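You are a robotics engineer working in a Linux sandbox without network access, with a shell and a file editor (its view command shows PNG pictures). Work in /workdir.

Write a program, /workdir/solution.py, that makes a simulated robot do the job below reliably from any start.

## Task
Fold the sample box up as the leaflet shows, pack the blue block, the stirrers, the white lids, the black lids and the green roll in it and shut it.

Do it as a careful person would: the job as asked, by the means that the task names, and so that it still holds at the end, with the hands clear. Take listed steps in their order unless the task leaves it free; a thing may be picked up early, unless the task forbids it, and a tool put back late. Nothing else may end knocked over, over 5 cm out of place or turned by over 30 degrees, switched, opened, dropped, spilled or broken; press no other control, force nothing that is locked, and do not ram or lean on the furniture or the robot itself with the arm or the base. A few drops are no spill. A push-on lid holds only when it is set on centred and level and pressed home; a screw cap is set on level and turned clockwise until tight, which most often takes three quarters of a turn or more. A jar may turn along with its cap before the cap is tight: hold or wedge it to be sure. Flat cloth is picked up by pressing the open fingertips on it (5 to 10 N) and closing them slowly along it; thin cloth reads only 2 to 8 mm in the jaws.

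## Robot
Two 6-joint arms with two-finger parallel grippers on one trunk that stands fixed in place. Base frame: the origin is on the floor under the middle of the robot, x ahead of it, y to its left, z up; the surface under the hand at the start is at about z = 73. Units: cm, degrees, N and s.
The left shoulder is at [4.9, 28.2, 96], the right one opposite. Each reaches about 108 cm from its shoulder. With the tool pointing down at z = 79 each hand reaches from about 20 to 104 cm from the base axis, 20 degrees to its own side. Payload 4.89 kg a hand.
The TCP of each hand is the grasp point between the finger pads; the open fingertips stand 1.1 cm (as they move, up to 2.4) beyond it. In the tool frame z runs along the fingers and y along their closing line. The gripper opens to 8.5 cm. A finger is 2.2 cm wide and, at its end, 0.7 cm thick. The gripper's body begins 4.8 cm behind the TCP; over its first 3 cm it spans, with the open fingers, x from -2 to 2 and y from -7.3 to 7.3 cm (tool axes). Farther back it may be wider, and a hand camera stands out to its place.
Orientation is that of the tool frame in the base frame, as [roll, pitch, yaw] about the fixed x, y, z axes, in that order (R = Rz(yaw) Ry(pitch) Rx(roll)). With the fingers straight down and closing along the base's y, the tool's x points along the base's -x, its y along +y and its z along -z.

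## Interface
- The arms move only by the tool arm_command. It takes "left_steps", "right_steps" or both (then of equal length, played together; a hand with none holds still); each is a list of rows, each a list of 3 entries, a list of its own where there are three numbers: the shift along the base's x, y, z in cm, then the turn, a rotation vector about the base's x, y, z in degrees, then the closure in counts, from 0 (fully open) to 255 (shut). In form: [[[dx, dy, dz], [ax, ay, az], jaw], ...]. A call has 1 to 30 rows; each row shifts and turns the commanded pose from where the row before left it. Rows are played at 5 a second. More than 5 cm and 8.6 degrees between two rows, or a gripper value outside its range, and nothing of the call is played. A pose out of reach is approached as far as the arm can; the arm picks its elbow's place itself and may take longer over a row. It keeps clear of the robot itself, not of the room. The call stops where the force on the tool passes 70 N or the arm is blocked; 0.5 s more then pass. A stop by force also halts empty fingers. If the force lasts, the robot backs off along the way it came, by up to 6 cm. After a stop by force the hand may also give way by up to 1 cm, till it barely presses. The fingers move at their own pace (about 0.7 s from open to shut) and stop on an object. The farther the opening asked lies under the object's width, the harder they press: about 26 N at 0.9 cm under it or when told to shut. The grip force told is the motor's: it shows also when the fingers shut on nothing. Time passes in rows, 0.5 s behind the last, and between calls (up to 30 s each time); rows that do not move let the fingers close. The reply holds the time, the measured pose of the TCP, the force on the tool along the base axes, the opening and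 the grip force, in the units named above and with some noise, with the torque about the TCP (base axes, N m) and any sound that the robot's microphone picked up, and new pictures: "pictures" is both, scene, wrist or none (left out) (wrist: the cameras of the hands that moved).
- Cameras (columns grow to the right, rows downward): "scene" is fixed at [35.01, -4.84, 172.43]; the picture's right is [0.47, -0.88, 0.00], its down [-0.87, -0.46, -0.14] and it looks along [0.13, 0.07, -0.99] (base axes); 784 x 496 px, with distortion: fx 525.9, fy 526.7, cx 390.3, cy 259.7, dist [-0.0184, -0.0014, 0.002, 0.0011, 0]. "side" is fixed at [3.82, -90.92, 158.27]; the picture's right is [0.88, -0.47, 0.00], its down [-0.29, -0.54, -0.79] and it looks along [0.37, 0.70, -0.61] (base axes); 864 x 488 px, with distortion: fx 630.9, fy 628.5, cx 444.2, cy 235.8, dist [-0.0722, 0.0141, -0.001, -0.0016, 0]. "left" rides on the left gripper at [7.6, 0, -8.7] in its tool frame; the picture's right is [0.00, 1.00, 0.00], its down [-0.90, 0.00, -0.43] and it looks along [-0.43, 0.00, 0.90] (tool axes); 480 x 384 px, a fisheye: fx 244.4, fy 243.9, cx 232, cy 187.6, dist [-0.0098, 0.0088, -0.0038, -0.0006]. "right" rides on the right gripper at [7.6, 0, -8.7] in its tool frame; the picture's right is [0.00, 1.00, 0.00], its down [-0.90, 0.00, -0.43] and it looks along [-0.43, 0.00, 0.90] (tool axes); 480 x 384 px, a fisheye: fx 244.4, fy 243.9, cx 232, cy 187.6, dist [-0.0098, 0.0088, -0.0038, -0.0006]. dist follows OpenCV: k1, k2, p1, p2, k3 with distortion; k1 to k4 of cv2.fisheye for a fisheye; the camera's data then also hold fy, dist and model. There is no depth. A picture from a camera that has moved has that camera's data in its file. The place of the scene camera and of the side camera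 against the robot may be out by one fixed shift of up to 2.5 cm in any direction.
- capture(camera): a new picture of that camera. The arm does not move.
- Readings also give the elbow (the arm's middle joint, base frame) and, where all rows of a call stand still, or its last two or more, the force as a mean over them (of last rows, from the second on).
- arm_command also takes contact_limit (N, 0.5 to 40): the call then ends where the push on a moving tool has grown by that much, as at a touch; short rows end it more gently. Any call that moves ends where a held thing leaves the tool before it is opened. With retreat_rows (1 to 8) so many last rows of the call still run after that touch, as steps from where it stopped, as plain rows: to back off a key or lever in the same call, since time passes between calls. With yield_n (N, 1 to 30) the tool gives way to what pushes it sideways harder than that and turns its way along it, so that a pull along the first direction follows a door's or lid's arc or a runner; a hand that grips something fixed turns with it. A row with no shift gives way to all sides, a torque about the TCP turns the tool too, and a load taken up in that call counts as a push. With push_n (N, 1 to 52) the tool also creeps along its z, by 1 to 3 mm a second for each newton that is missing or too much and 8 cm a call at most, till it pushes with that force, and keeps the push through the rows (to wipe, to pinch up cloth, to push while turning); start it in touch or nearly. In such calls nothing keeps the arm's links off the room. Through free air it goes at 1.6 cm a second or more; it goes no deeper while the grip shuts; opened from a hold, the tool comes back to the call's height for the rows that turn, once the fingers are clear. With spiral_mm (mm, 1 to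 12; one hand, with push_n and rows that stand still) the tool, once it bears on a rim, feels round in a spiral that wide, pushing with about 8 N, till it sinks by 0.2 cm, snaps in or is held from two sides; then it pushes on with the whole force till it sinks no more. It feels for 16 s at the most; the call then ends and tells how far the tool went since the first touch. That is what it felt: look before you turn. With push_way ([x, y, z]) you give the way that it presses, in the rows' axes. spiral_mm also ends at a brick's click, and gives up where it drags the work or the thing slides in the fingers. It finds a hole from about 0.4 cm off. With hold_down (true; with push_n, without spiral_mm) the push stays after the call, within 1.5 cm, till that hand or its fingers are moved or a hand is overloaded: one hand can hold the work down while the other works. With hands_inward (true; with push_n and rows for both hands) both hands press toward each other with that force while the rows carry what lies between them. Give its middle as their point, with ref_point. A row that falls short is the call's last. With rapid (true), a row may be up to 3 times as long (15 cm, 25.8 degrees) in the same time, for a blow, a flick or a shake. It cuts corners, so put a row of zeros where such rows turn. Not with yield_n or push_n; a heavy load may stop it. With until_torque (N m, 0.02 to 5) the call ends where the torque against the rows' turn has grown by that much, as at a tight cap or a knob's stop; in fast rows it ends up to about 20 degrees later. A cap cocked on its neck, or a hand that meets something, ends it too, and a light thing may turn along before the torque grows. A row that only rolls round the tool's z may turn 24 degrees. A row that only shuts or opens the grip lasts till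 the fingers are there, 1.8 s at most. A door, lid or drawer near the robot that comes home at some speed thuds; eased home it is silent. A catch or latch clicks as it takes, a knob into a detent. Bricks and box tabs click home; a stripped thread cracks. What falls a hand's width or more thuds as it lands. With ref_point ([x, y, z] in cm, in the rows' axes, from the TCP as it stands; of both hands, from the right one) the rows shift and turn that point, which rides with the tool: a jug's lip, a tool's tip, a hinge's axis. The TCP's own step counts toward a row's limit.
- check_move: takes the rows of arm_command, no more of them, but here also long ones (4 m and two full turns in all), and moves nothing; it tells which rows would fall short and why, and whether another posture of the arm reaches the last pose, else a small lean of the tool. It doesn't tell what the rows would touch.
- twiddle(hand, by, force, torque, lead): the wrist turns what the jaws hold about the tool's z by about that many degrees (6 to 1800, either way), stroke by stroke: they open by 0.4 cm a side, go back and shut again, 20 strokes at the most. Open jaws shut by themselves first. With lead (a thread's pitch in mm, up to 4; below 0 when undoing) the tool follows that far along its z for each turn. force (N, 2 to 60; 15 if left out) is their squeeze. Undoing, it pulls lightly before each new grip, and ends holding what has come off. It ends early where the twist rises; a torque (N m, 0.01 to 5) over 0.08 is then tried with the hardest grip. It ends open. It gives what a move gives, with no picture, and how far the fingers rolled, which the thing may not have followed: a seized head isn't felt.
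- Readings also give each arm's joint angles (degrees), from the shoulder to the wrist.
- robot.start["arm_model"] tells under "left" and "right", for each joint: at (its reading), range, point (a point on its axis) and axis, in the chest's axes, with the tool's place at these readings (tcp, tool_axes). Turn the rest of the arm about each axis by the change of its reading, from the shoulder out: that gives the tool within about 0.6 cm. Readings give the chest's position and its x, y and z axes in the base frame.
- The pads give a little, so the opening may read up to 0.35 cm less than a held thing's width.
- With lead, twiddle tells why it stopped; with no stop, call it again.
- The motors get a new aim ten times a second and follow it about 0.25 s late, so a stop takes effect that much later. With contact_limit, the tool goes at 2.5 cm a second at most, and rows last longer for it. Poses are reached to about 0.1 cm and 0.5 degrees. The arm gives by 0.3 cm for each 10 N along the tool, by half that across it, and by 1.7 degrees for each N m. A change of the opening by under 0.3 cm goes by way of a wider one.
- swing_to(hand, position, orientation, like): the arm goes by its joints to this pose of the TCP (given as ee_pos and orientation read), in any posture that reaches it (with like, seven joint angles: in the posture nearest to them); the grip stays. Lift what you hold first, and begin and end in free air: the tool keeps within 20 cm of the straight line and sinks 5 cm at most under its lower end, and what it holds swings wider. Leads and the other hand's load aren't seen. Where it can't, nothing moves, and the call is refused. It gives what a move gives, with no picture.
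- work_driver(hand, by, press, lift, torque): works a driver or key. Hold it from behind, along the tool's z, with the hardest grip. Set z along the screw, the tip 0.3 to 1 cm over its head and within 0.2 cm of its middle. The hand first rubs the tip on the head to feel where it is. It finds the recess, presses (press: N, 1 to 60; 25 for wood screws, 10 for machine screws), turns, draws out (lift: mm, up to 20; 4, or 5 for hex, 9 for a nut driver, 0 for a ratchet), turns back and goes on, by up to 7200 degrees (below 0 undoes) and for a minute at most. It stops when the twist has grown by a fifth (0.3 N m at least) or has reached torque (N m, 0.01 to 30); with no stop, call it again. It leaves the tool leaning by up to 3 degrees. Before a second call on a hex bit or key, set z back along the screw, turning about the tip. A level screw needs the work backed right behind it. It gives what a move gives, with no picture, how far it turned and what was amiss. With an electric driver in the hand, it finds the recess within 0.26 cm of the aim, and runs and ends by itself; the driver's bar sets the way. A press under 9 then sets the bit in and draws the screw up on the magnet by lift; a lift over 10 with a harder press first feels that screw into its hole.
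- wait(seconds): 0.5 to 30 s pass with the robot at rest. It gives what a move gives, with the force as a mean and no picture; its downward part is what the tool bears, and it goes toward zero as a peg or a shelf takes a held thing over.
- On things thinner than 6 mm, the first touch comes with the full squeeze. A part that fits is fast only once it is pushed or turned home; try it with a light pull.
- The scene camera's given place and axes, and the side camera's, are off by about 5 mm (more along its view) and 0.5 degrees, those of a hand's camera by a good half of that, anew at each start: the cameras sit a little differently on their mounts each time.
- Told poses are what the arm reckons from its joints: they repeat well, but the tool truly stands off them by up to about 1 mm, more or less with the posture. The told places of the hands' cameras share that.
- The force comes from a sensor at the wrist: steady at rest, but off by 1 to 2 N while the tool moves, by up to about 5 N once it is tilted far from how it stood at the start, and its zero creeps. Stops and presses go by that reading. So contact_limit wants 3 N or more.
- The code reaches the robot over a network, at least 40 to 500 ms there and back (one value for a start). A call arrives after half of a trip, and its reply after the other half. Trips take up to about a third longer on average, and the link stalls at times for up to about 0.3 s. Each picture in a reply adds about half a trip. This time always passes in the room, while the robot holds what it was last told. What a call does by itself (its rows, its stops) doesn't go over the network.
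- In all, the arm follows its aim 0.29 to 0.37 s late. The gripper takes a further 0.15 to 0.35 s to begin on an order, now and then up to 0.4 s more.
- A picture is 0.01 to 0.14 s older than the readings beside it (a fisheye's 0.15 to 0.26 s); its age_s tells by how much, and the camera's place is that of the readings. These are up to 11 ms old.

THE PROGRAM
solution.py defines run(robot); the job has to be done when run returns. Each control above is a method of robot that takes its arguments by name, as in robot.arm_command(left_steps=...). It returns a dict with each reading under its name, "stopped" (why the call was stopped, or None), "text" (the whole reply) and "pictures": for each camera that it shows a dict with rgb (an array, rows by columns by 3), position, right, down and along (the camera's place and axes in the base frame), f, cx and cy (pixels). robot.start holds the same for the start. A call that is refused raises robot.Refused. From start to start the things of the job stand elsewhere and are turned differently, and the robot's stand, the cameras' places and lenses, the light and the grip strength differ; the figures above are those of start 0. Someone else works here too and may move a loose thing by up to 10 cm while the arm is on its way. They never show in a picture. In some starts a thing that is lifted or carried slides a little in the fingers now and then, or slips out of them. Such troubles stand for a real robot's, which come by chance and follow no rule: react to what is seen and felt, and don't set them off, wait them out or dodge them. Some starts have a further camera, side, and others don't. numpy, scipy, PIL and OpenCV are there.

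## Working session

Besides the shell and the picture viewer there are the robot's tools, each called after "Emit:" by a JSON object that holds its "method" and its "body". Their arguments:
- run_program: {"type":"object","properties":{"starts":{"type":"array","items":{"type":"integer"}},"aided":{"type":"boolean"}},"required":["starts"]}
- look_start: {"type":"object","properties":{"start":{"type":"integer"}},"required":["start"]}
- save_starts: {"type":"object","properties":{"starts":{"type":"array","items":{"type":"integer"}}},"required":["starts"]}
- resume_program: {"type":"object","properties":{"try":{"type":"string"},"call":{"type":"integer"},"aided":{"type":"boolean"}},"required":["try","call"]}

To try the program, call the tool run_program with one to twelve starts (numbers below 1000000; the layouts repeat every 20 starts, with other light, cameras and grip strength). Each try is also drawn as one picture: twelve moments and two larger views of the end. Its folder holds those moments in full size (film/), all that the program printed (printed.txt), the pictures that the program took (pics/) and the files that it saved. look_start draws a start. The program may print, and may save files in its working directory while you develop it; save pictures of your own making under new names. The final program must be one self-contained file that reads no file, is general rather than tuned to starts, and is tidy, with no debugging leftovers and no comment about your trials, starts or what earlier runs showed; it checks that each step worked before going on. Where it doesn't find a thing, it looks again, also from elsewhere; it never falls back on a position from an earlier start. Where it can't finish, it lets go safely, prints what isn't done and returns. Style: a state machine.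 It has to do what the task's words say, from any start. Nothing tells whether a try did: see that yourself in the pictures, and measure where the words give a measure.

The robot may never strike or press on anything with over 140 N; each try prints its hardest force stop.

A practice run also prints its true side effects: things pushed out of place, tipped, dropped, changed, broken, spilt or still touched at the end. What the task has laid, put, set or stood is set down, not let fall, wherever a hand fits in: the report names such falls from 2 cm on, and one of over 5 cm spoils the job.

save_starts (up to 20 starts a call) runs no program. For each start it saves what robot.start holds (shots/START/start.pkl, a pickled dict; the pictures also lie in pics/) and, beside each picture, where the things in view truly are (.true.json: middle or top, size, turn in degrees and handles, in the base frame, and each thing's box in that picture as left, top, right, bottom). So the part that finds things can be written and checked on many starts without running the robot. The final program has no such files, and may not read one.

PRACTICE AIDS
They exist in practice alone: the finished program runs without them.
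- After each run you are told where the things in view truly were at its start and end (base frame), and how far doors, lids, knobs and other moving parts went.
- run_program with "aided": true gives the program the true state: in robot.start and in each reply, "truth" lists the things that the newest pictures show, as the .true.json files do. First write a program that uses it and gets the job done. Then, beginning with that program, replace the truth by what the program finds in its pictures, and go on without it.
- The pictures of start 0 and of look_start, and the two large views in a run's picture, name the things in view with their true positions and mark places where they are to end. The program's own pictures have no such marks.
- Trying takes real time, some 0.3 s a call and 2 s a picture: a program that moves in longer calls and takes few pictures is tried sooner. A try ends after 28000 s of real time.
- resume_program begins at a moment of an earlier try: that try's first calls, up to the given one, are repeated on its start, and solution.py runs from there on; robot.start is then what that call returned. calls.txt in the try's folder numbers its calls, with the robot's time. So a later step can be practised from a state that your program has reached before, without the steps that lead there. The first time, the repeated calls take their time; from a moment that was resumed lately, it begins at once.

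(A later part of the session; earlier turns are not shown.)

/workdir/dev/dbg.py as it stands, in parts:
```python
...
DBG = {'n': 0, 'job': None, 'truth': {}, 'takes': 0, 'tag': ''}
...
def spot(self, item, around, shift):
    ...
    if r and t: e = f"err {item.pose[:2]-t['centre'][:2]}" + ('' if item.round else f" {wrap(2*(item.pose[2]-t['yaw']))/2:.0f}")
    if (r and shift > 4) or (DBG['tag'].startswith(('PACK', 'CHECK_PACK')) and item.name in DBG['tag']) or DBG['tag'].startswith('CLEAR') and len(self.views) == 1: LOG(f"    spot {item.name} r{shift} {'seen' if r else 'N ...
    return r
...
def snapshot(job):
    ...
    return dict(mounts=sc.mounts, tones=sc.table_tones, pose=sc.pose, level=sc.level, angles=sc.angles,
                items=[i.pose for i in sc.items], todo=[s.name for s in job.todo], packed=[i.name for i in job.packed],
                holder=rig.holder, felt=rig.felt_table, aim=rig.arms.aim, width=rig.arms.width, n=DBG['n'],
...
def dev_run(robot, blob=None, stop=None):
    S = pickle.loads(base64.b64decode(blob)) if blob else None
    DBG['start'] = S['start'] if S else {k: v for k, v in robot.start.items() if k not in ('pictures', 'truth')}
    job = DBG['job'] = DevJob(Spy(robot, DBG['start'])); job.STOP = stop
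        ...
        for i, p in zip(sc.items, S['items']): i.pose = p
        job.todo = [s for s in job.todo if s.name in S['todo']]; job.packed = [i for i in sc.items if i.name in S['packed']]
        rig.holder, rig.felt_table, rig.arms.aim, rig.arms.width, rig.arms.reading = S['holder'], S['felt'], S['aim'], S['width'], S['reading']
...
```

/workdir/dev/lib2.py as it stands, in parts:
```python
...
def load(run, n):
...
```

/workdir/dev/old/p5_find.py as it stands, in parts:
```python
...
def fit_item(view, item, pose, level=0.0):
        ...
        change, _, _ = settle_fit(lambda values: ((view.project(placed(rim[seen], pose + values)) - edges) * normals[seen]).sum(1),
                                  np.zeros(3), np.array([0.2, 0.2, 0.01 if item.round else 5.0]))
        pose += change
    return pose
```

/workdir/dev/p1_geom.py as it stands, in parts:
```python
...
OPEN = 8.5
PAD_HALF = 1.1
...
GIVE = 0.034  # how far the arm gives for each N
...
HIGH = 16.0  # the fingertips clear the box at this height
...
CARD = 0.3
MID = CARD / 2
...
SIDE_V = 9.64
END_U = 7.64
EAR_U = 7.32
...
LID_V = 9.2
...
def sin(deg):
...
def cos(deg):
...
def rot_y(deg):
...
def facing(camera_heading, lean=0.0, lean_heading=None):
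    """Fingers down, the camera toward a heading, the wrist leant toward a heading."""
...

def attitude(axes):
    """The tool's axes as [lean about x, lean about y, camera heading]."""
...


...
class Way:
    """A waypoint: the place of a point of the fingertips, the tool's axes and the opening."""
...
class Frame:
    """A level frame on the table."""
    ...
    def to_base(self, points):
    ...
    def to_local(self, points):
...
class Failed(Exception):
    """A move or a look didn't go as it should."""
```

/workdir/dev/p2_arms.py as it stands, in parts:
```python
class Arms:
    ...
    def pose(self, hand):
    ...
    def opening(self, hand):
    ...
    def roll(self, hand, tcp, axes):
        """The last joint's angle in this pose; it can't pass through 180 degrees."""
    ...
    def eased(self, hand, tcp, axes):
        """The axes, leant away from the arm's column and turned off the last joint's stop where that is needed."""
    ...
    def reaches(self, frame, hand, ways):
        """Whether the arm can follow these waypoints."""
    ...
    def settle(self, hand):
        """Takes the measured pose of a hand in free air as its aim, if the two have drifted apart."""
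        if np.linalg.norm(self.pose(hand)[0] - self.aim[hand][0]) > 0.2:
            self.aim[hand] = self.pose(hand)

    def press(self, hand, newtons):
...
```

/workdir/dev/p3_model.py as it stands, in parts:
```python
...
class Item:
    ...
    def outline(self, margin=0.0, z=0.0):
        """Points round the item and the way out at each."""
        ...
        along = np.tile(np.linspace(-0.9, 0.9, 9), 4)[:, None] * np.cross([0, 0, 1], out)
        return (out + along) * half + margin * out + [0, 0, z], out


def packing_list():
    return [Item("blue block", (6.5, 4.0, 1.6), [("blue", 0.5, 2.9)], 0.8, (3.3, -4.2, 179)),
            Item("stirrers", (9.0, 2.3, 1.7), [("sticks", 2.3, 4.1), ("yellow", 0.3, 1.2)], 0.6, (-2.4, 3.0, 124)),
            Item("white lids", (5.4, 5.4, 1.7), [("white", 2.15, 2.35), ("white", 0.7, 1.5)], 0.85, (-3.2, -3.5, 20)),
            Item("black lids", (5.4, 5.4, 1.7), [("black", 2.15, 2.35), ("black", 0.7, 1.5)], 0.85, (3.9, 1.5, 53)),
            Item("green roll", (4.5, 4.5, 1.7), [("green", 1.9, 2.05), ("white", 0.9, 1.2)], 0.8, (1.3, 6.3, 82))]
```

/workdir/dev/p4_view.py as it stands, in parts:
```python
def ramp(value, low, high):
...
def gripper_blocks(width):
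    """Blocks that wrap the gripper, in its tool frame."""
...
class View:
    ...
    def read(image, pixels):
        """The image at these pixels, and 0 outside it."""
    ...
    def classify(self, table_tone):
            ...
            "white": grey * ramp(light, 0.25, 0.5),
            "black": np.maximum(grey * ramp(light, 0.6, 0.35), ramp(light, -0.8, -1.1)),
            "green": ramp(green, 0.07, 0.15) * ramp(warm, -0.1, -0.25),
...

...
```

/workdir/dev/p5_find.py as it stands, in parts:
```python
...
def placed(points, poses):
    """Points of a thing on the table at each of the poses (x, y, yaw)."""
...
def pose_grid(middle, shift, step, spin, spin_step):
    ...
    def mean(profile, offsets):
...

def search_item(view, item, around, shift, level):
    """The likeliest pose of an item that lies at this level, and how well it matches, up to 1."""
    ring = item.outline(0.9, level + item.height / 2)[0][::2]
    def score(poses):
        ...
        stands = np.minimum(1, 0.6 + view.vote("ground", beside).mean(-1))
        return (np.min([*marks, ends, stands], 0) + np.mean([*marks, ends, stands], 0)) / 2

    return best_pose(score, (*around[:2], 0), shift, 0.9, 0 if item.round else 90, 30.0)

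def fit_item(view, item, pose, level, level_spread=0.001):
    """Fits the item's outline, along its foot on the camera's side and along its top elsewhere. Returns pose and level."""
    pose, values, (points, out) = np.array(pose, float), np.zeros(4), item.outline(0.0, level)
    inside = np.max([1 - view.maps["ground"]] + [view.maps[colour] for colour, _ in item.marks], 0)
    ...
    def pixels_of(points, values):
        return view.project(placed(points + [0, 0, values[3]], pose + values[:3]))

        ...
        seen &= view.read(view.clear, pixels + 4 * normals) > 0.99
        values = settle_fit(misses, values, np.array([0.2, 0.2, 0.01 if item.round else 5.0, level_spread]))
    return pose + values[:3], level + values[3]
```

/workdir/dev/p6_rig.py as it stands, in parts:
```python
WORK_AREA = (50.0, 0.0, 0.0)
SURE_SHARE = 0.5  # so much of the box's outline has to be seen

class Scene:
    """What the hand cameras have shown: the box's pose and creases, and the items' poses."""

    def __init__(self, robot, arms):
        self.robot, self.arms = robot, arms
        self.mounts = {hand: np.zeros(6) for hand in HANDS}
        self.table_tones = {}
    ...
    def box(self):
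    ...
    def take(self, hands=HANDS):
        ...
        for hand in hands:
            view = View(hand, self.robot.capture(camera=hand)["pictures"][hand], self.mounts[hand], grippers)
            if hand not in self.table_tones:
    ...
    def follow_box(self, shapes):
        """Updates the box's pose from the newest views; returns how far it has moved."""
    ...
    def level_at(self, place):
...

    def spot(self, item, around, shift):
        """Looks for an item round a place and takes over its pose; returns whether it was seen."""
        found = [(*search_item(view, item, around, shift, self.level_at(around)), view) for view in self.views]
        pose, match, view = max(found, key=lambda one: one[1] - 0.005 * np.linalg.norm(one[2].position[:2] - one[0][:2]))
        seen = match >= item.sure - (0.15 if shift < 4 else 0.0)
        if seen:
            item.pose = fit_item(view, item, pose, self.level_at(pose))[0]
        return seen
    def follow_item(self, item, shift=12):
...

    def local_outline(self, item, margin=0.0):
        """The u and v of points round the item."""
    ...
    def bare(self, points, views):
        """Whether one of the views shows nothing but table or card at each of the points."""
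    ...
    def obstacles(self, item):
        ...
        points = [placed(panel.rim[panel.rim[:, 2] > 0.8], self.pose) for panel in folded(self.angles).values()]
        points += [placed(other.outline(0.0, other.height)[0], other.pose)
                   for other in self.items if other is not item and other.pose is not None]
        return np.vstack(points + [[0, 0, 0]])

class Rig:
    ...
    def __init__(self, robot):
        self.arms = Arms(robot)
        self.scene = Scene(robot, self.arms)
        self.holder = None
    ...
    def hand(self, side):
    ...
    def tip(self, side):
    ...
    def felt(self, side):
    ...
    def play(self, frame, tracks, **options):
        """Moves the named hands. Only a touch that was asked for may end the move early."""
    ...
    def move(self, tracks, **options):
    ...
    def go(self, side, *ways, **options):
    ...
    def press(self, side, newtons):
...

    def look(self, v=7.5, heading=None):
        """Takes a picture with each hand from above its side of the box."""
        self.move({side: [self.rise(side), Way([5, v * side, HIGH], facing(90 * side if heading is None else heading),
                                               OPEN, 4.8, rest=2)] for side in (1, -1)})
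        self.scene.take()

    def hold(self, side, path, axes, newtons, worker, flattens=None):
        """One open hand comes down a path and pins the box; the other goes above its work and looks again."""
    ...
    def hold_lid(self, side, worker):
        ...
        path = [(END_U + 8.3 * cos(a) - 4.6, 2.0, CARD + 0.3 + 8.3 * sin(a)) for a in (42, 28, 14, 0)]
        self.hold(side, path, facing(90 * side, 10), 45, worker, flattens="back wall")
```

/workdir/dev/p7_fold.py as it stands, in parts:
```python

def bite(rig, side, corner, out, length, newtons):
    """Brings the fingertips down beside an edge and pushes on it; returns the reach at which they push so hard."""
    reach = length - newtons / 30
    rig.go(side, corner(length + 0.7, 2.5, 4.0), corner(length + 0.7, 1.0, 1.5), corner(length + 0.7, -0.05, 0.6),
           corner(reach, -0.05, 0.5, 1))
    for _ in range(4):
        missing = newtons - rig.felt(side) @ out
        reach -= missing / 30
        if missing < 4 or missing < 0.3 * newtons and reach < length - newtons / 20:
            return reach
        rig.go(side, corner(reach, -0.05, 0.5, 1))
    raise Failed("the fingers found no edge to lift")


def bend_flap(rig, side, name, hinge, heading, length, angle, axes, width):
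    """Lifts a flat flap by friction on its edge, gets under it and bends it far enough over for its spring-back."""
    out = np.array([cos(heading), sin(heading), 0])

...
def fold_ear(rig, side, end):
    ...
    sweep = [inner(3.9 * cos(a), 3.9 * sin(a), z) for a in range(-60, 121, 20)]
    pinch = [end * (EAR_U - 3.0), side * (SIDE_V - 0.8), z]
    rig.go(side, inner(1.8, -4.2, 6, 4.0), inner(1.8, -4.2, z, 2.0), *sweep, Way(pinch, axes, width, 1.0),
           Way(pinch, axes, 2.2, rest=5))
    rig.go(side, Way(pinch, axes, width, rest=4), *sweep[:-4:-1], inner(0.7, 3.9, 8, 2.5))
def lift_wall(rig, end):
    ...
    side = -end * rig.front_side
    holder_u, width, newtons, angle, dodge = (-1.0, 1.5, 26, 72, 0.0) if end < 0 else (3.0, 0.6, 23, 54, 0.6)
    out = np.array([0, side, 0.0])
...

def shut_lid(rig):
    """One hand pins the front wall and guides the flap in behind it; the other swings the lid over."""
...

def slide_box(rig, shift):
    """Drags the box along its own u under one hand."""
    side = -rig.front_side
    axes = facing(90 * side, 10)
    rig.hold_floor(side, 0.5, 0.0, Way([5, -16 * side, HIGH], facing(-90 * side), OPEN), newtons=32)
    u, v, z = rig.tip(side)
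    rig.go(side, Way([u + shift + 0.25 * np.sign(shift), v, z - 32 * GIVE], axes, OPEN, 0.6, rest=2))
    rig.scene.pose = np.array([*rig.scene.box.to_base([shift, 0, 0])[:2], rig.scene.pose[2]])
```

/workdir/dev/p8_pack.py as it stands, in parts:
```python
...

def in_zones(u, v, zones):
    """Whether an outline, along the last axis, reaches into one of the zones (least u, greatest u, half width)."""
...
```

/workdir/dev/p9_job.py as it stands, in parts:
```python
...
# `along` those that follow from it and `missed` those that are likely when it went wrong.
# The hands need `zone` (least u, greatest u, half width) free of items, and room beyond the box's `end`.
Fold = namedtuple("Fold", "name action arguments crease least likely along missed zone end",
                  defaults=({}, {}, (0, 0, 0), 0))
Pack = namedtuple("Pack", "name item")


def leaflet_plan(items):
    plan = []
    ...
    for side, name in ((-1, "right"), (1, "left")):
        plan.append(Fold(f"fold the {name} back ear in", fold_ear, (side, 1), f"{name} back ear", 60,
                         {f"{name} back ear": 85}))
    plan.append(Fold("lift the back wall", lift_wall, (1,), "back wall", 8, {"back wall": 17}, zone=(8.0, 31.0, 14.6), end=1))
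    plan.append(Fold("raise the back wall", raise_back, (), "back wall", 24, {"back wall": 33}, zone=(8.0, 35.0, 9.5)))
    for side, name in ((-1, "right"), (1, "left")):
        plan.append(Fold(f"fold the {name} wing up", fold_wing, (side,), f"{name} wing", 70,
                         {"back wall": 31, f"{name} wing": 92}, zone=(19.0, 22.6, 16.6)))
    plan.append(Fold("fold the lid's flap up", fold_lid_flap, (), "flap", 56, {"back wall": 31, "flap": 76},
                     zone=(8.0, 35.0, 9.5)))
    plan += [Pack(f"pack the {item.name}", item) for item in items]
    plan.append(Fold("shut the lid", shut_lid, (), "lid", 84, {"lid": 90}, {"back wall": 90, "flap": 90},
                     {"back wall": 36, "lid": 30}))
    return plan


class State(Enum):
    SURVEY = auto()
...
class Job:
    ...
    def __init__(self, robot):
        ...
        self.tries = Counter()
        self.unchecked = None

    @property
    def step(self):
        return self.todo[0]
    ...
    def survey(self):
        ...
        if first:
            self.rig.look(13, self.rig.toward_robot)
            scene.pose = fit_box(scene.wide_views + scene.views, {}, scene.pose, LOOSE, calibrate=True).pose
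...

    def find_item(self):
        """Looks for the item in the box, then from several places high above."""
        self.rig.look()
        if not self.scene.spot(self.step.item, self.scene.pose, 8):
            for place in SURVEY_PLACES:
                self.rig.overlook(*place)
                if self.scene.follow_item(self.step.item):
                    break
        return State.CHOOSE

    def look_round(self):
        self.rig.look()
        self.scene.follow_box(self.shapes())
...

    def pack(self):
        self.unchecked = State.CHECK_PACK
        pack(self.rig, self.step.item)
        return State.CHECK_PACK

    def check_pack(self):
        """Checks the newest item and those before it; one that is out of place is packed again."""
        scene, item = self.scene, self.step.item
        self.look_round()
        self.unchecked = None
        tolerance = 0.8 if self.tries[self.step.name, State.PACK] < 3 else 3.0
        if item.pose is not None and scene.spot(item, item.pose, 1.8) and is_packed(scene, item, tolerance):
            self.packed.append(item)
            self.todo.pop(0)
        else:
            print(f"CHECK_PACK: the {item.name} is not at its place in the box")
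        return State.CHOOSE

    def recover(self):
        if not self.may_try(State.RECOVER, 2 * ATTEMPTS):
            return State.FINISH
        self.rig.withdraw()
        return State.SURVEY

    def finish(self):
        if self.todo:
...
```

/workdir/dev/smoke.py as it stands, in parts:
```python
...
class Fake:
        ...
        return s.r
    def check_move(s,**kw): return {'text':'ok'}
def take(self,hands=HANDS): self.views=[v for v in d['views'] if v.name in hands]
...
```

```bash
cd /workdir/dev && cat > opt3.py <<'EOF'
import numpy as np, sys, time
rng=np.random.default_rng(int(sys.argv[1]))
IT=[(6.5,4.0),(9,2.3),(5.4,5.4),(5.4,5.4),(4.5,4.5)]
def tf(P,p):
    c,s=np.cos(p[:,2:3]),np.sin(p[:,2:3]); return p[:,0:1]+c*P[:,0]-s*P[:,1], p[:,1:2]+s*P[:,0]+c*P[:,1]
def sd(Q,k,p):
    x,y=Q[0]-p[:,0:1],Q[1]-p[:,1:2]; L,W=IT[k]
    if L==W: return (np.hypot(x,y)-L/2).min(1)
    c,s=np.cos(p[:,2:3]),np.sin(p[:,2:3]); a,b=abs(c*x+s*y)-L/2,abs(-s*x+c*y)-W/2
    return (np.hypot(np.maximum(a,0),np.maximum(b,0))+np.minimum(np.maximum(a,b),0)).min(1)
def rect(hx,hy,n): 
    t=np.linspace(-1,1,n); return np.vstack([np.c_[t*hx,t*0+hy],np.c_[t*hx,t*0-hy],[[hx,0],[-hx,0]]])
BODY=[rect(L/2,W/2,5) if L!=W else np.zeros((1,2)) for L,W in IT]; RAD=[L/2 if L==W else 0 for L,W in IT]
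FING=[np.array([[x,s*(W/2+y)] for x,y in ((-1.1,0),(1.1,0),(-1.1,1.1),(0,1.1),(1.1,1.1)) for s in (1,-1)]) for L,W in IT]
KN=[np.array([[x,s*(W/2+2.65)] for x in (-1.35,1.35) for s in (1,-1)]) for L,W in IT]
def margins(X):
    o=[]; B=[tf(BODY[k],X[:,k]) for k in range(5)]
    for k in range(5):
        x,y=B[k]; r=RAD[k]; o+=[x.min(1)-r+6.4,7.1-x.max(1)-r,9.0-abs(y).max(1)-r]
        x,y=tf(KN[k],X[:,k]); o+=[x.min(1)+6.8,7.17-x.max(1),9.5-abs(y).max(1)]
        F=tf(FING[k],X[:,k])
        for j in range(k):
            o.append(sd(F,j,X[:,j])); o.append(sd(B[k],j,X[:,j])-r)
            if not r: o.append(sd(B[j],k,X[:,k]))
    return np.array(o)
def score(X,b): 
    m=margins(X); mn=m.min(0); return mn-np.log(np.exp(-b*(m-mn)).sum(0))/b
N=600; t0=time.time(); res=[]
while time.time()-t0<200:
    X=np.stack([rng.uniform(-4,5,(N,5)),rng.uniform(-6,6,(N,5)),rng.uniform(0,np.pi,(N,5))],-1)
    for it in range(1500):
        f=it/1500; b=2+18*f*f; T=0.12*(1-f)**2+0.001
        if it%50==0: s=score(X,b)
        Y=X.copy(); k=rng.integers(0,5,N); sg=np.exp(rng.uniform(np.log(0.03),np.log(4*(1-f)**2+0.1),N))
        Y[np.arange(N),k]+=rng.normal(0,1,(N,3))*sg[:,None]*[1,1,0.4]
        sy=score(Y,b); acc=sy-s>T*np.log(rng.random(N)); X[acc]=Y[acc]; s[acc]=sy[acc]
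    m=margins(X).min(0); res+=[(m[i],X[i].copy()) for i in np.argsort(-m)[:10]]
res.sort(key=lambda r:-r[0])
for m,x in res[:8]: print(round(m,2),[(round(float(p[0]),1),round(float(p[1]),1),round(np.degrees(p[2])%180)) for p in x])
EOF
(OMP_NUM_THREADS=1 python3 opt3.py 1 > /tmp/o1 & OMP_NUM_THREADS=1 python3 opt3.py 2 > /tmp/o2 & wait); cat /tmp/o1 /tmp/o2
```

```text
0.54 [(-2.2, 0.6, 167), (-1.4, -5.0, 147), (3.8, -3.0, 15), (-0.9, 5.7, 90), (4.3, 3.8, 177)]
0.54 [(-1.9, 0.6, 163), (-1.5, -4.9, 144), (3.8, -3.1, 9), (-0.8, 5.7, 88), (4.3, 3.6, 173)]
0.54 [(-2.0, 0.7, 161), (-1.5, -4.9, 144), (-0.7, 5.8, 94), (3.8, -3.3, 12), (4.3, 3.4, 179)]
0.53 [(-1.9, -0.6, 17), (-1.5, 4.9, 35), (-0.8, -5.8, 88), (3.8, 3.2, 170), (4.3, -3.5, 0)]
0.53 [(-2.1, -0.6, 18), (-1.4, 5.0, 34), (-0.7, -5.8, 86), (3.9, 3.1, 169), (4.3, -3.6, 3)]
0.53 [(-2.0, -0.6, 13), (-1.4, 5.0, 33), (3.8, 3.2, 167), (-0.7, -5.7, 79), (4.3, -3.5, 1)]
0.53 [(-2.0, -0.6, 17), (-1.5, 4.9, 36), (3.9, 3.3, 167), (-0.8, -5.8, 89), (4.3, -3.4, 9)]
0.53 [(-2.1, -0.6, 11), (-1.4, 5.0, 32), (3.9, 3.1, 169), (-0.7, -5.7, 77), (4.3, -3.5, 2)]
0.56 [(-2.2, 0.6, 169), (-1.4, -5.0, 147), (3.7, -3.0, 12), (-0.8, 5.7, 90), (4.3, 3.7, 172)]
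0.56 [(-2.1, -0.6, 16), (-1.4, 5.0, 33), (-0.8, -5.7, 90), (3.8, 3.1, 168), (4.3, -3.6, 3)]
0.55 [(-2.1, 0.6, 162), (-1.5, -4.9, 145), (3.8, -3.2, 9), (-0.8, 5.7, 88), (4.3, 3.5, 169)]
0.55 [(-2.1, 0.6, 165), (-1.5, -5.0, 146), (3.8, -3.2, 14), (-0.8, 5.7, 89), (4.3, 3.5, 175)]
0.54 [(-2.1, -0.6, 15), (-1.4, 5.0, 33), (3.8, 3.0, 167), (-0.8, -5.7, 90), (4.3, -3.6, 6)]
0.54 [(-2.1, -0.6, 14), (-1.3, 5.0, 33), (-0.8, -5.8, 90), (3.8, 3.0, 167), (4.3, -3.6, 179)]
0.54 [(-2.2, -0.6, 12), (-1.3, 4.9, 32), (3.8, 2.7, 166), (-0.9, -5.7, 90), (4.3, -3.9, 2)]
0.54 [(-2.1, -0.6, 16), (-1.4, 4.9, 33), (3.8, 3.0, 168), (-0.8, -5.8, 88), (4.3, -3.7, 178)]
```

```bash
cd /workdir/dev && python3 - <<'EOF'
import re
def sub(f, a, b):
    s = open(f).read(); assert s.count(a) == 1, (f, a, s.count(a)); open(f, 'w').write(s.replace(a, b))

# arms
sub('p2_arms.py', "self.aim[hand][0]) > 0.2:\n            self.aim[hand] = self.pose(hand)\n",
"""self.aim[hand][0]) > 0.12:
            self.aim[hand] = self.pose(hand)

    def capture(self, hand):
        \"\"\"A picture from a hand that is at rest in free air.\"\"\"
        self.reading = {**self.reading, **self.robot.capture(camera=hand)}
        self.settle(hand)
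        return self.reading["pictures"][hand]
""")

# model
sub('p3_model.py', """        return (out + along) * half + margin * out + [0, 0, z], out
""", """        return (out + along) * half + margin * out + [0, 0, z], out

    def distance(self, points):
        \"\"\"How far points in the item's own frame are from it, seen from above; below 0 within it.\"\"\"
        if self.round:
            return np.linalg.norm(points[..., :2], axis=-1) - self.width / 2
        return block_distance(points[..., :2], np.array([[-self.length, -self.width], [self.length, self.width]]) / 2)
""")
for a, b in (("(3.3, -4.2, 179)", "(-2.1, -0.6, 17)"), ("(-2.4, 3.0, 124)", "(-1.5, 4.9, 35)"), ("(-3.2, -3.5, 20)", "(-0.7, -5.7, 111)"),
             ("(3.9, 1.5, 53)", "(3.8, 3.2, 165)"), ("(1.3, 6.3, 82)", "(4.3, -3.4, 7)")):
    sub('p3_model.py', a, b)
sub('p1_geom.py', '''def attitude(axes):''', '''def block_distance(points, corners):
    """How far the points are from the block that the corners span; below 0 within it."""
    beyond = np.maximum(corners.min(0) - points, points - corners.max(0))
    return np.linalg.norm(np.maximum(beyond, 0), axis=-1) + np.minimum(beyond.max(-1), 0)


def attitude(axes):''')

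# view
sub('p4_view.py', "grey * ramp(light, 0.6, 0.35)", "grey * ramp(light, 0.72, 0.52)")

# find
sub('p5_find.py', '''def search_item(view, item, around, shift, level):
    """The likeliest pose of an item that lies at this level, and how well it matches, up to 1."""''',
'''def search_item(view, item, around, shift, level, taken):
    """The likeliest pose of an item at this level, away from the places taken, and how well it matches, up to 1."""''')
sub('p5_find.py', """        return (np.min([*marks, ends, stands], 0) + np.mean([*marks, ends, stands], 0)) / 2
""", """        crowded = sum(np.linalg.norm(poses[:, :2] - place, axis=1) < 2.0 for place in taken)
        return (np.min([*marks, ends, stands], 0) + np.mean([*marks, ends, stands], 0)) / 2 - crowded
""")
sub('p5_find.py', '''def fit_item(view, item, pose, level, level_spread=0.001):
    """Fits the item's outline, along its foot on the camera's side and along its top elsewhere. Returns pose and level."""
    pose, values, (points, out) = np.array(pose, float), np.zeros(4), item.outline(0.0, level)''',
'''def fit_item(view, item, pose, level):
    """Fits the item's pose to its outline: that of its foot on the camera's side and that of its top elsewhere."""
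    pose, values, (points, out) = np.array(pose, float), np.zeros(3), item.outline(0.0, level)''')
sub('p5_find.py', "placed(points + [0, 0, values[3]], pose + values[:3])", "placed(points, pose + values)")
sub('p5_find.py', """0.01 if item.round else 5.0, level_spread]))
    return pose + values[:3], level + values[3]""", """0.01 if item.round else 5.0]))
    return pose + values""")

# rig
sub('p6_rig.py', """    def __init__(self, robot, arms):
        self.robot, self.arms = robot, arms
""", """    def __init__(self, arms):
        self.arms = arms
""")
sub('p6_rig.py', "Scene(robot, self.arms)", "Scene(self.arms)")
sub('p6_rig.py', """self.robot.capture(camera=hand)["pictures"][hand]""", "self.arms.capture(hand)")
sub('p6_rig.py', """        found = [(*search_item(view, item, around, shift, self.level_at(around)), view) for view in self.views]
""", """        taken = [other.pose[:2] for other in self.others(item)]
        found = [(*search_item(view, item, around, shift, self.level_at(around), taken), view) for view in self.views]
""")
sub('p6_rig.py', "self.level_at(pose))[0]", "self.level_at(pose))")
sub('p6_rig.py', '''    def spot(self, item, around, shift):''', '''    def others(self, item):
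        return [other for other in self.items if other is not item and other.pose is not None]

    def spot(self, item, around, shift):''')
sub('p6_rig.py', """        points += [placed(other.outline(0.0, other.height)[0], other.pose)
                   for other in self.items if other is not item and other.pose is not None]
""", """        points += [placed(other.outline(0.0, other.height)[0], other.pose) for other in self.others(item)]
""")
sub('p6_rig.py', '''    def look(self, v=7.5, heading=None):
        """Takes a picture with each hand from above its side of the box."""
        self.move({side: [self.rise(side), Way([5, v * side, HIGH], facing(90 * side if heading is None else heading),
                                               OPEN, 4.8, rest=2)] for side in (1, -1)})
        self.scene.take()
''', '''    def look(self, u=TRAY_VIEW, v=7.5, heading=None):
        """Takes a picture with each hand from above its side of the box."""
        self.move({side: [self.rise(side), Way([u, v * side, HIGH], facing(90 * side if heading is None else heading),
                                               OPEN, 4.8, rest=2)] for side in (1, -1)})
        self.scene.take()

    def park(self, side):
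        self.go(side, self.rise(side), Way([0, 26 * side, HIGH + 3], facing(90 * side), OPEN, 4.8))

    def look_inside(self, side):
        """Takes a picture from close above the box's floor."""
        u, axes = 0.3 - 5 * cos(self.toward_robot), facing(self.toward_robot)
        self.park(-side)
        self.go(side, self.rise(side), Way([u, 0, HIGH], axes, OPEN, 4.8), Way([u, 0, 10], axes, OPEN, rest=2))
        self.scene.take([self.hand(side)])
''')
sub('p6_rig.py', "SURE_SHARE = 0.5 ", "TRAY_VIEW, LID_VIEW = 5.0, 20.0  # the u from which the hands look\nSURE_SHARE = 0.5 ")
sub('p6_rig.py', '''        self.hold(side, path, facing(90 * side, 10), 45, worker, flattens="back wall")
''', '''        self.hold(side, path, facing(90 * side, 10), 45, worker, flattens="back wall")

    def hold_side(self, side, worker):
        """One hand pinches a side wall from above; the other goes above its work. Returns the pinch's waypoint maker."""
        def astride(z, width, shift=0.0, step=3.0, rest=0):
            return Way([shift - 2.5, SIDE_V * side, z], facing(self.toward_robot), width, step, rest=rest)

        self.move({side: [astride(HIGH, OPEN), astride(HIGH, OPEN)], -side: [worker, worker]})
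        self.scene.take([self.hand(side)])
        self.go(side, astride(6.5, 3.5))
        self.go(side, astride(3.0, 3.5), contact_limit=8)
        if self.tip(side)[2] > 3.6:
            raise Failed("the holding hand met something")
        self.go(side, astride(3.0, 0, rest=5))
        return astride
''')
EOF
grep -n "hold_side" -A16 p6_rig.py | head -30
```

```text
214:    def hold_side(self, side, worker):
215-        """One hand pinches a side wall from above; the other goes above its work. Returns the pinch's waypoint maker."""
216-        def astride(z, width, shift=0.0, step=3.0, rest=0):
217-            return Way([shift - 2.5, SIDE_V * side, z], facing(self.toward_robot), width, step, rest=rest)
218-
219-        self.move({side: [astride(HIGH, OPEN), astride(HIGH, OPEN)], -side: [worker, worker]})
220-        self.scene.take([self.hand(side)])
221-        self.go(side, astride(6.5, 3.5))
222-        self.go(side, astride(3.0, 3.5), contact_limit=8)
223-        if self.tip(side)[2] > 3.6:
224-            raise Failed("the holding hand met something")
225-        self.go(side, astride(3.0, 0, rest=5))
226-        return astride
```

```bash
cd /workdir/dev && python3 - <<'EOF'
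def sub(f, a, b):
    s = open(f).read(); assert s.count(a) == 1, (f, a, s.count(a)); open(f, 'w').write(s.replace(a, b))
def cut(f, a, b, new):
    s = open(f).read(); i = s.index(a); j = s.index(b, i) if b else len(s); open(f, 'w').write(s[:i] + new + s[j:])

cut('p6_rig.py', '    def hold(self, side', None, '''    def confirm_box(self, side):
        """Looks with one hand whether the box still is where the other has taken hold of it."""
        self.scene.take([self.hand(side)])
        if self.scene.follow_box([self.scene.angles]) > 0.7:
            raise Failed("the box has moved")

    def pin(self, side, path, axes, newtons, worker):
        """One open hand comes down a path and presses on the box; the other goes above its work."""
        ways = [Way([u, v * side, z], axes, OPEN) for u, v, z in [(*path[0][:2], HIGH), *path]]
        self.move({side: ways[:2], -side: [worker]})
        self.go(side, *ways[2:], contact_limit=15)
        if self.tip(side)[2] > 1.6:
            raise Failed("something lies under the holding hand")
        self.press(side, newtons)
        if not self.felt_table:
            self.scene.level += self.tip(side)[2] - 0.38
            self.felt_table = True

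    def hold_floor(self, side, u, v, worker, newtons=26, axes=None):
        axes = facing(90 * side, 10) if axes is None else axes
        self.pin(side, [(u, v, 5.5), (u, v, CARD + 0.4)], axes, newtons, worker)
        self.confirm_box(-side)

    def hold_lid(self, side, worker):
        """Presses the lid flat with one finger and the floor with the other."""
        path = [(END_U + 8.3 * cos(a) - 4.6, 2.0, CARD + 0.3 + 8.3 * sin(a)) for a in (42, 28, 14, 0)]
        self.pin(side, path, facing(90 * side, 10), 45, worker)
        self.scene.angles = {**self.scene.angles, "back wall": 2, "lid": 0}
        self.confirm_box(-side)

    def hold_side(self, side, worker):
        """One hand pinches a side wall from above; the other goes above its work. Returns the pinch's waypoint."""
        def astride(z, width, step=4.0, rest=0):
            return Way([-2.5, SIDE_V * side, z], facing(self.toward_robot), width, step, rest=rest)

        self.move({side: [astride(HIGH, OPEN), astride(6.5, 3.5)], -side: [worker]})
        self.go(side, astride(3.0, 3.5), contact_limit=8)
        if self.tip(side)[2] > 3.6:
            raise Failed("the holding hand met something")
        pinch = astride(3.0, 0, 0.8, rest=4)
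        self.go(side, pinch)
        self.confirm_box(-side)
        return pinch
''')

cut('p7_fold.py', 'def bite(', 'def bend_flap', '''def bite(rig, side, corner, out, length, newtons):
    """Sets the fingertips on the table beside an edge and pushes on it; returns the reach at which they push so hard."""
    rig.go(side, corner(length + 0.7, 2.5, 4.0))
    rig.go(side, corner(length + 0.7, 0.6, 1.0), corner(length + 0.7, -0.12, 0.5, 1), contact_limit=15)
    if rig.tip(side)[2] > 0.5:
        raise Failed("something lies beside the edge")
    reach, z = length - newtons / 30, GIVE * rig.felt(side)[2] - 0.14
    for _ in range(5):
        rig.go(side, corner(reach, z, 0.5, 1))
        missing = newtons - rig.felt(side) @ out
        reach -= missing / 30
        if missing < 4 or missing < 0.3 * newtons and reach < length - newtons / 20:
            return reach
    raise Failed("the fingers found no edge to lift")


''')
sub('p7_fold.py', '''    pinch = [end * (EAR_U - 3.0), side * (SIDE_V - 0.8), z]
    rig.go(side, inner(1.8, -4.2, 6, 4.0), inner(1.8, -4.2, z, 2.0), *sweep, Way(pinch, axes, width, 1.0),
           Way(pinch, axes, 2.2, rest=5))''', '''    gap = 2.2 if end < 0 else 1.25
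    pinch = [end * (EAR_U - 3.0), side * (SIDE_V + CARD - gap / 2), z]
    rig.go(side, inner(1.8, -4.2, 6, 4.0), inner(1.8, -4.2, z, 2.0), *sweep, Way(pinch, axes, width, 1.0),
           Way(pinch, axes, gap, rest=5))''')
sub('p7_fold.py', "(3.0, 0.6, 23, 54, 0.6)", "(2.4, 0.6, 23, 54, 0.6)")
sub('p7_fold.py', '''def shut_lid(rig):''', '''def prop_lid(rig):
    """Takes a wing as a handle and swings the lid up, so that it stays off the table."""
    side, start = -rig.front_side, rig.scene.angles["back wall"]

    def handle(a, width, clear=0.0, step=1.6, rest=0):
        axes = rot_y(-a) @ facing(rig.toward_robot, 12, 0)
        point = [END_U, side * (LID_V - 0.1), MID] + rot_y(-a) @ [12.6, 0, 1.2]
        return Way(point - clear * axes[:, 2], axes, width, step, rest=rest)

    rig.hold_side(-side, handle(start, OPEN, HIGH - 2, 4.0))
    rig.go(side, handle(start, 4.0, 4.5, 4.0))
    rig.go(side, handle(start, 4.0), contact_limit=10)
    rig.go(side, handle(start, 0, rest=5), *[handle(a, 0) for a in np.linspace(start, 58, 8)[1:]],
           *[handle(a, 0) for a in (50, 42, 34, 28)], handle(28, 3.0, rest=4), handle(28, 3.0, 6, 2.5))
    rig.withdraw()


def shut_lid(rig):''')
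cut('p7_fold.py', 'def slide_box', None, '''def slide_box(rig, shift):
    """Slides the box along its own u, by one of its side walls."""
    side, scene = -rig.front_side, rig.scene
    pinch = rig.hold_side(side, Way([5, -12 * side, HIGH], facing(-90 * side), OPEN))
    scene.pose = np.array([*scene.box.to_base([shift, 0, 0])[:2], scene.pose[2]])
    rig.go(side, pinch)
    rig.withdraw()
''')

cut('p8_pack.py', 'GRIP_Z', 'def in_zones', '''GRIP_Z = 0.5  # the fingertips above the foot of a held item
CARRY_LOW = 2.6
CARRY_HIGH = 5.6
FREE_FLOOR = np.array([[-6.4, -9.0], [7.1, 9.0]])  # clear of where the flap and the wings come down
WITHIN_WALLS = np.array([[-6.8, -9.5], [7.2, 9.5]])
Grip = namedtuple("Grip", "heading lean gap")


def clearance(points, tcp, axes, width):
    """The least distance of the points from the gripper and its camera; below 0 within them."""
    camera = np.array([[2, -2.6, -12], [10, 2.6, -6.5]])
    return min(block_distance((points - tcp) @ axes, block).min() for block in gripper_blocks(width) + [camera])


def is_inside(scene, item):
    return item.pose is not None and block_distance(scene.local_outline(item).T, FREE_FLOOR).max() < 0.3


def is_at_slot(scene, item):
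    shift = scene.box.to_local([*item.pose[:2], 0])[:2] - item.slot[:2]
    turned = 0 if item.round else scene.pose[2] + item.slot[2] - item.pose[2]
    return np.linalg.norm(shift) + abs(sin(turned)) * item.length / 4 < 1.0


def free_slot(scene, item):
    """The pose near the item's slot at which it and the fingers keep clear of the walls and of what is packed."""
    def hand(spots):
        return [[x, sign * (item.width / 2 + y), 0] for x, y in spots for sign in (1, -1)]

    poses = pose_grid(item.slot, 1.2, 0.15, 18 if item.round else 6, 6)
    body = placed(item.outline()[0], poses)
    fingers = placed(hand(itertools.product((-PAD_HALF, 0, PAD_HALF), (0, 1.1))), poses)
    knuckles = placed(hand([(-1.35, 2.65), (1.35, 2.65)]), poses)
    gaps = [-block_distance(body[..., :2], FREE_FLOOR), -block_distance(knuckles[..., :2], WITHIN_WALLS)]
    points = scene.box.to_base(np.hstack([body, fingers]))
    gaps += [other.distance(Frame(*other.pose[:2], 0, other.pose[2]).to_local(points)) for other in scene.others(item)]
    room = np.minimum(np.hstack(gaps).min(1), 0.5)
    return poses[np.argmax(room - 0.3 * np.linalg.norm((poses - item.slot) * [1, 1, 0.03], axis=1))]


class Carrier:
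    """Takes one item up across its width and sets it down elsewhere. A hand's pose is its x, y and camera heading."""

    def __init__(self, rig, item):
        self.rig, self.scene, self.arms, self.item = rig, rig.scene, rig.arms, item
        self.side = 1 if self.scene.box.to_local([*item.pose[:2], 0])[1] > 0 else -1
        self.hand = rig.hand(self.side)
        self.lean = 0.0
        self.squeeze = item.width - 1.0

    def frame(self, pose):
        return Frame(*pose[:2], self.scene.level, pose[2])

    def way(self, foot, width, step=4.0, rest=0, back=0.0):
        """The waypoint, in the hand's own level frame, at which the item's foot is at this height."""
        return Way([-back, 0, foot + GRIP_Z], facing(0, self.lean), width, step, rest=rest)

    def go(self, pose, *ways, **options):
        self.rig.play(self.frame(pose), {self.hand: list(ways)}, **options)

    def foot(self):
        return self.arms.tip(self.hand)[2] - self.scene.level - GRIP_Z

    def holds(self):
        return abs(self.arms.opening(self.hand) - self.item.width + 0.05) < 0.6

    def check_hold(self):
        if not self.holds():
            raise Failed(f"the hand has no hold on the {self.item.name}")

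    def strain(self, pose, way):
        """How awkward a pose is for the arm."""
        frame = self.frame(pose)
        tcp, axes = frame.to_base(way.tcp), frame.axes @ way.axes
        return abs(self.arms.roll(self.hand, tcp, axes)) / 300 + 10 * abs(self.arms.eased(self.hand, tcp, axes) - axes).max()

    def choose_grip(self):
        """Of the grips that the arm can reach, the one with most room round the fingers: its pose and opening."""
        item, scene = self.item, self.scene
        obstacles, level = scene.obstacles(item), scene.level_at(item.pose)
        headings = range(0, 360, 15) if item.round else (item.pose[2], item.pose[2] + 180)
        costs = {}
        for grip in itertools.starmap(Grip, itertools.product(headings, (0, 9, -9), (2.4, 1.5, 0.9))):
            pose, width, self.lean = (*item.pose[:2], grip.heading), item.width + grip.gap, grip.lean
            frame, way = self.frame(pose), self.way(level, width)
            room = clearance(obstacles, frame.to_base(way.tcp), frame.axes @ way.axes, width)
            landing = frame.to_base([[x, sign * (width / 2 + 0.6), 1.0] for x in (-1, 0, 1) for sign in (1, -1)])
            costs[grip] = (self.strain(pose, way) + abs(grip.lean) / 15 - 0.3 * grip.gap - 4 * min(room, 0.5)
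                           - 0.5 * scene.bare(landing, scene.views).mean())
        for grip in sorted(costs, key=costs.get)[:12]:
            pose, self.lean = np.array([*item.pose[:2], grip.heading]), grip.lean
            if self.arms.reaches(self.frame(pose), self.hand, [self.way(HIGH, OPEN), self.way(level, OPEN)]):
                return pose, item.width + grip.gap
        raise Failed(f"the hand can't reach the {item.name}")

    def approach(self):
        """Brings the camera over the item and looks at it until it stays where it was seen."""
        rig, item = self.rig, self.item
        rig.park(-self.side)
        for _ in range(3):
            pose = self.choose_grip()[0]
            self.go(pose, rig.above(self.hand, self.frame(pose)), self.way(HIGH, OPEN, 4.8, back=4.5),
                    self.way(8.5, OPEN, rest=2, back=4.5))
            self.scene.take([self.hand])
            if not self.scene.follow_item(item):
                item.pose = None
                raise Failed(f"no sight of the {item.name}")
            if np.linalg.norm(item.pose[:2] - pose[:2]) < 2.0:
                return
        raise Failed(f"something keeps moving the {item.name}")

    def take_up(self):
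        level = self.scene.level_at(self.item.pose)
        pose, width = self.choose_grip()
        self.go(pose, self.way(8.5, width, rest=1), self.way(5.0 if level else 2.5, width, 2.5))
        self.go(pose, self.way(level, width), contact_limit=8)
        if self.foot() > level + 0.4:
            raise Failed(f"the fingers met something beside the {self.item.name}")
        self.go(pose, self.way(level, self.squeeze, rest=4))
        self.check_hold()
        return pose

    def set_down(self, pose):
        """Lowers the item until it bears on what is under it, and lets go."""
        level, width = self.scene.level_at(pose), self.item.width + 0.7
        self.go(pose, self.way(level - 0.15, self.squeeze), carrying=True, contact_limit=10)
        self.check_hold()
        foot = max(self.foot(), level)
        if foot > level + 1.0:
            raise Failed(f"something lies under the {self.item.name}")
        self.go(pose, self.way(foot, width, rest=4), self.way(2.5, width, 1.2), self.way(8, width, 3.0))
        self.item.pose = np.array(pose)

    def carry(self, path):
        """Takes the held item along a path of (pose, height) and sets it down, or else back where it came from."""
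        passed = []
        try:
            for pose, height in path:
                passed.append((pose, height))
                self.go(pose, self.way(height, self.squeeze, 2.5), carrying=True)
                self.check_hold()
            self.set_down(path[-1][0])
        except Failed:
            if self.holds():
                for pose, height in reversed(passed):
                    self.go(pose, self.way(height, self.squeeze, 2.5), carrying=True)
                self.set_down(path[0][0])
            raise

    def put_into_slot(self):
        """Carries the item low to the box's side, lifts it over the wall and sets it in."""
        item, box = self.item, self.scene.box
        item.slot = free_slot(self.scene, item)
        origin, place = self.take_up(), box.to_base([*item.slot[:2], 0])[:2]
        target = min([(*place, box.yaw + item.slot[2] + half_turn) for half_turn in (0, 180)],
                     key=lambda pose: self.strain(pose, self.way(0, OPEN)))
        u, v, _ = box.to_local([*origin[:2], 0])
        gate = box.to_base([np.clip(u, -5, 5), 17.5 * self.side, 0])[:2]
        if abs(v) > 14:
            path = [(origin, CARRY_LOW), ((*gate, origin[2]), CARRY_LOW), ((*gate, target[2]), CARRY_LOW),
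                    ((*gate, target[2]), CARRY_HIGH)]
        else:
            path = [(origin, CARRY_HIGH)]
        self.carry(path + [(target, CARRY_HIGH)])

    def put_aside(self, place):
        origin = self.take_up()
        self.carry([(origin, CARRY_LOW), ((*place, origin[2]), CARRY_LOW)])


''')

# job
sub('p9_job.py', '''# The hands need `zone` (least u, greatest u, half width) free of items, and room beyond the box's `end`.
Fold = namedtuple("Fold", "name action arguments crease least likely along missed zone end",
                  defaults=({}, {}, (0, 0, 0), 0))
Pack = namedtuple("Pack", "name item")''', '''# The hands need `zone` (least u, greatest u, half width) free of items, and room beyond the box's `end`;
# they look at the fold from `view`.
Fold = namedtuple("Fold", "name action arguments crease least likely along missed zone end view",
                  defaults=({}, {}, (0, 0, 0), 0, TRAY_VIEW))
Pack = namedtuple("Pack", "name item view", defaults=(TRAY_VIEW,))''')
cut('p9_job.py', '''        plan.append(Fold(f"fold the {name} back ear in"''', '    return plan', '''        plan.append(Fold(f"fold the {name} back ear in", fold_ear, (side, 1), f"{name} back ear", 60,
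                         {f"{name} back ear": 91}))
    plan.append(Fold("lift the back wall", lift_wall, (1,), "back wall", 6, {"back wall": 12},
                     zone=(8.0, 31.0, 14.6), end=1, view=LID_VIEW))
    plan.append(Fold("raise the back wall", raise_back, (), "back wall", 24, {"back wall": 33},
                     missed={"back wall": 16, "lid": 20}, zone=(8.0, 35.0, 9.5), view=LID_VIEW))
    for side, name in ((-1, "right"), (1, "left")):
        plan.append(Fold(f"fold the {name} wing up", fold_wing, (side,), f"{name} wing", 70, {f"{name} wing": 92},
                         zone=(19.0, 22.6, 16.6), view=LID_VIEW))
    plan.append(Fold("fold the lid's flap up", fold_lid_flap, (), "flap", 56, {"flap": 76},
                     zone=(8.0, 35.0, 9.5), view=LID_VIEW))
    plan += [packing_step(item) for item in items]
    plan.append(Fold("lift the lid", prop_lid, (), "back wall", 16, {"back wall": 25}, view=LID_VIEW))
    plan.append(Fold("shut the lid", shut_lid, (), "lid", 84, {"lid": 90}, {"back wall": 90, "flap": 90},
                     {"back wall": 36, "lid": 30}))
''')
sub('p9_job.py', '''def leaflet_plan(items):''', '''def packing_step(item):
    return Pack(f"pack the {item.name}", item)


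def leaflet_plan(items):''')
sub('p9_job.py', "self.rig.look(13, self.rig.toward_robot)", "self.rig.look(v=13, heading=self.rig.toward_robot)")
sub('p9_job.py', '''    def look_round(self):
        self.rig.look()''', '''    def look_round(self):
        self.rig.look(self.step.view)''')
sub('p9_job.py', "        self.unchecked = None\n\n    @property", "        self.unchecked = None\n        self.set_in = False\n\n    @property")
cut('p9_job.py', '    def pack(self):', '    def recover', '''    def pack(self):
        self.unchecked, self.set_in = State.CHECK_PACK, False
        carrier = Carrier(self.rig, self.step.item)
        carrier.approach()
        carrier.put_into_slot()
        self.set_in = True
        return State.CHECK_PACK

    def check_pack(self):
        """The newest item has to be set in at its slot, or after some tries anywhere inside; the others have to be inside."""
        scene, item = self.scene, self.step.item
        self.look_round()
        self.rig.look_inside(self.rig.front_side)
        self.unchecked = None
        inside = [one for one in (*self.packed, item) if scene.spot_inside(one) and is_inside(scene, one)]
        tried = self.tries[self.step.name, State.PACK]
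        if item in inside and (tried >= ATTEMPTS - 1 or self.set_in and is_at_slot(scene, item)):
            self.packed.append(self.todo.pop(0).item)
        else:
            print(f"CHECK_PACK: no {item.name} at the right place in the box")
        self.todo[:0] = [packing_step(one) for one in self.packed if one not in inside]
        self.packed = [one for one in self.packed if one in inside]
        return State.CHOOSE

''')
sub('p6_rig.py', '''    def local_outline(self''', '''    def spot_inside(self, item):
        there = item.pose is not None and self.level_at(item.pose) and self.spot(item, item.pose, 1.8)
        return there or self.spot(item, self.pose, 8)

    def local_outline(self''')
cut('p9_job.py', '    def find_item(self):', '    def look_round', '''    def find_item(self):
        """Looks for the item in the box, then from several places high above."""
        self.rig.look_inside(self.rig.front_side)
        if not self.scene.spot_inside(self.step.item):
            for place in SURVEY_PLACES:
                self.rig.overlook(*place)
                if self.scene.follow_item(self.step.item):
                    break
        return State.CHOOSE

''')
EOF
grep -n "def pack\|def move_aside" -A3 p8_pack.py
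```

```text
178:def move_aside(rig, item, zones):
179-    """Sets an item on the nearest bare place of the table that lies outside the zones."""
180-    scene, carrier = rig.scene, Carrier(rig, item)
181-    carrier.approach()
```

```bash
cd /workdir/dev && python3 - <<'EOF'
def sub(f, a, b):
    s = open(f).read(); assert s.count(a) == 1, (f, a, s.count(a)); open(f, 'w').write(s.replace(a, b))
sub('p8_pack.py', '''                passed.append((pose, height))
                self.go(pose, self.way(height, self.squeeze, 2.5), carrying=True)
                self.check_hold()
            self.set_down(path[-1][0])
        except Failed:
            if self.holds():
''', '''                self.go(pose, self.way(height, self.squeeze, 2.5), carrying=True)
                self.check_hold()
                passed.append((pose, height))
            self.set_down(path[-1][0])
        except Failed:
            if self.holds():
                self.rig.go(self.side, self.rig.rise(self.side, CARRY_HIGH + GRIP_Z), carrying=True)
''')
sub('p6_rig.py', "taken = [other.pose[:2] for other in self.others(item)]", "taken = [other.pose[:2] for other in self.others(item) if other.width == item.width]")
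sub('dbg.py', '''    S = pickle.loads(base64.b64decode(blob)) if blob else None
''', '''    S = min(pickle.loads(base64.b64decode(blob)), key=lambda S: np.abs(np.subtract(S['reading']['left_ee_pos'], robot.start['left_ee_pos'])).sum() + abs(S['reading']['t'] - robot.start['t']) / 10) if blob else None
''')
sub('dbg.py', "job.todo = [s for s in job.todo if s.name in S['todo']];", "job.todo = job.todo[[s.name for s in job.todo].index(S['todo'][0]):];")
sub('dbg.py', "items=[i.pose for i in sc.items], todo", "items=[i.pose for i in sc.items], slots=[i.slot for i in sc.items], todo")
sub('dbg.py', "if (r and shift > 4) or (DBG['tag'].startswith(('PACK', 'CHECK_PACK')) and item.name in DBG['tag']) or DBG['tag'].startswith('CLEAR') and len(self.views) == 1:",
 "if r and self.level_at(item.pose): e += f' at {self.box.to_local([*item.pose[:2], 0])[:2]} {wrap(2 * (item.pose[2] - self.pose[2])) / 2:.0f}'\n    if (r and shift > 4) or len(self.views) == 1:")
open('/workdir/B','w').write('''#!/usr/bin/env python3
"""B [try:call ...] [stop=step name]: dev build"""
import sys, glob, base64, py_compile, os, pickle
os.chdir('/workdir')
a = [x.split(':') for x in sys.argv[1:] if not x.startswith('stop=')]; stop = next((x[5:] for x in sys.argv[1:] if x.startswith('stop=')), None)
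blob = base64.b64encode(pickle.dumps([pickle.load(open(glob.glob(f'runs/{r}/state_{int(n):03d}.pkl')[0], 'rb')) for r, n in a])).decode() if a else None
src = ''.join(open(f).read() for f in sorted(glob.glob('dev/p[0-9]_*.py')) + ['dev/dbg.py'])
open('solution.py', 'w').write(src + f'\\ndef run(robot):\\n    dev_run(robot, {blob!r}, {stop!r})\\n')
py_compile.compile('solution.py', doraise=True); os.system('date')
''')
sub('smoke.py', "    def check_move(s,**kw)", "    def capture(s,**kw): return s.r\n    def check_move(s,**kw)")
EOF
time python3 smoke.py 2>&1 | tail -20
```

```text
The box is folded, packed and shut.
509.1 211 [39.43  1.13  0.72]
real	0m1.994s
user	0m2.010s
sys	0m0.086s
```

```bash
cd /workdir && ./B
```

```text
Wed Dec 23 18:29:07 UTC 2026
```

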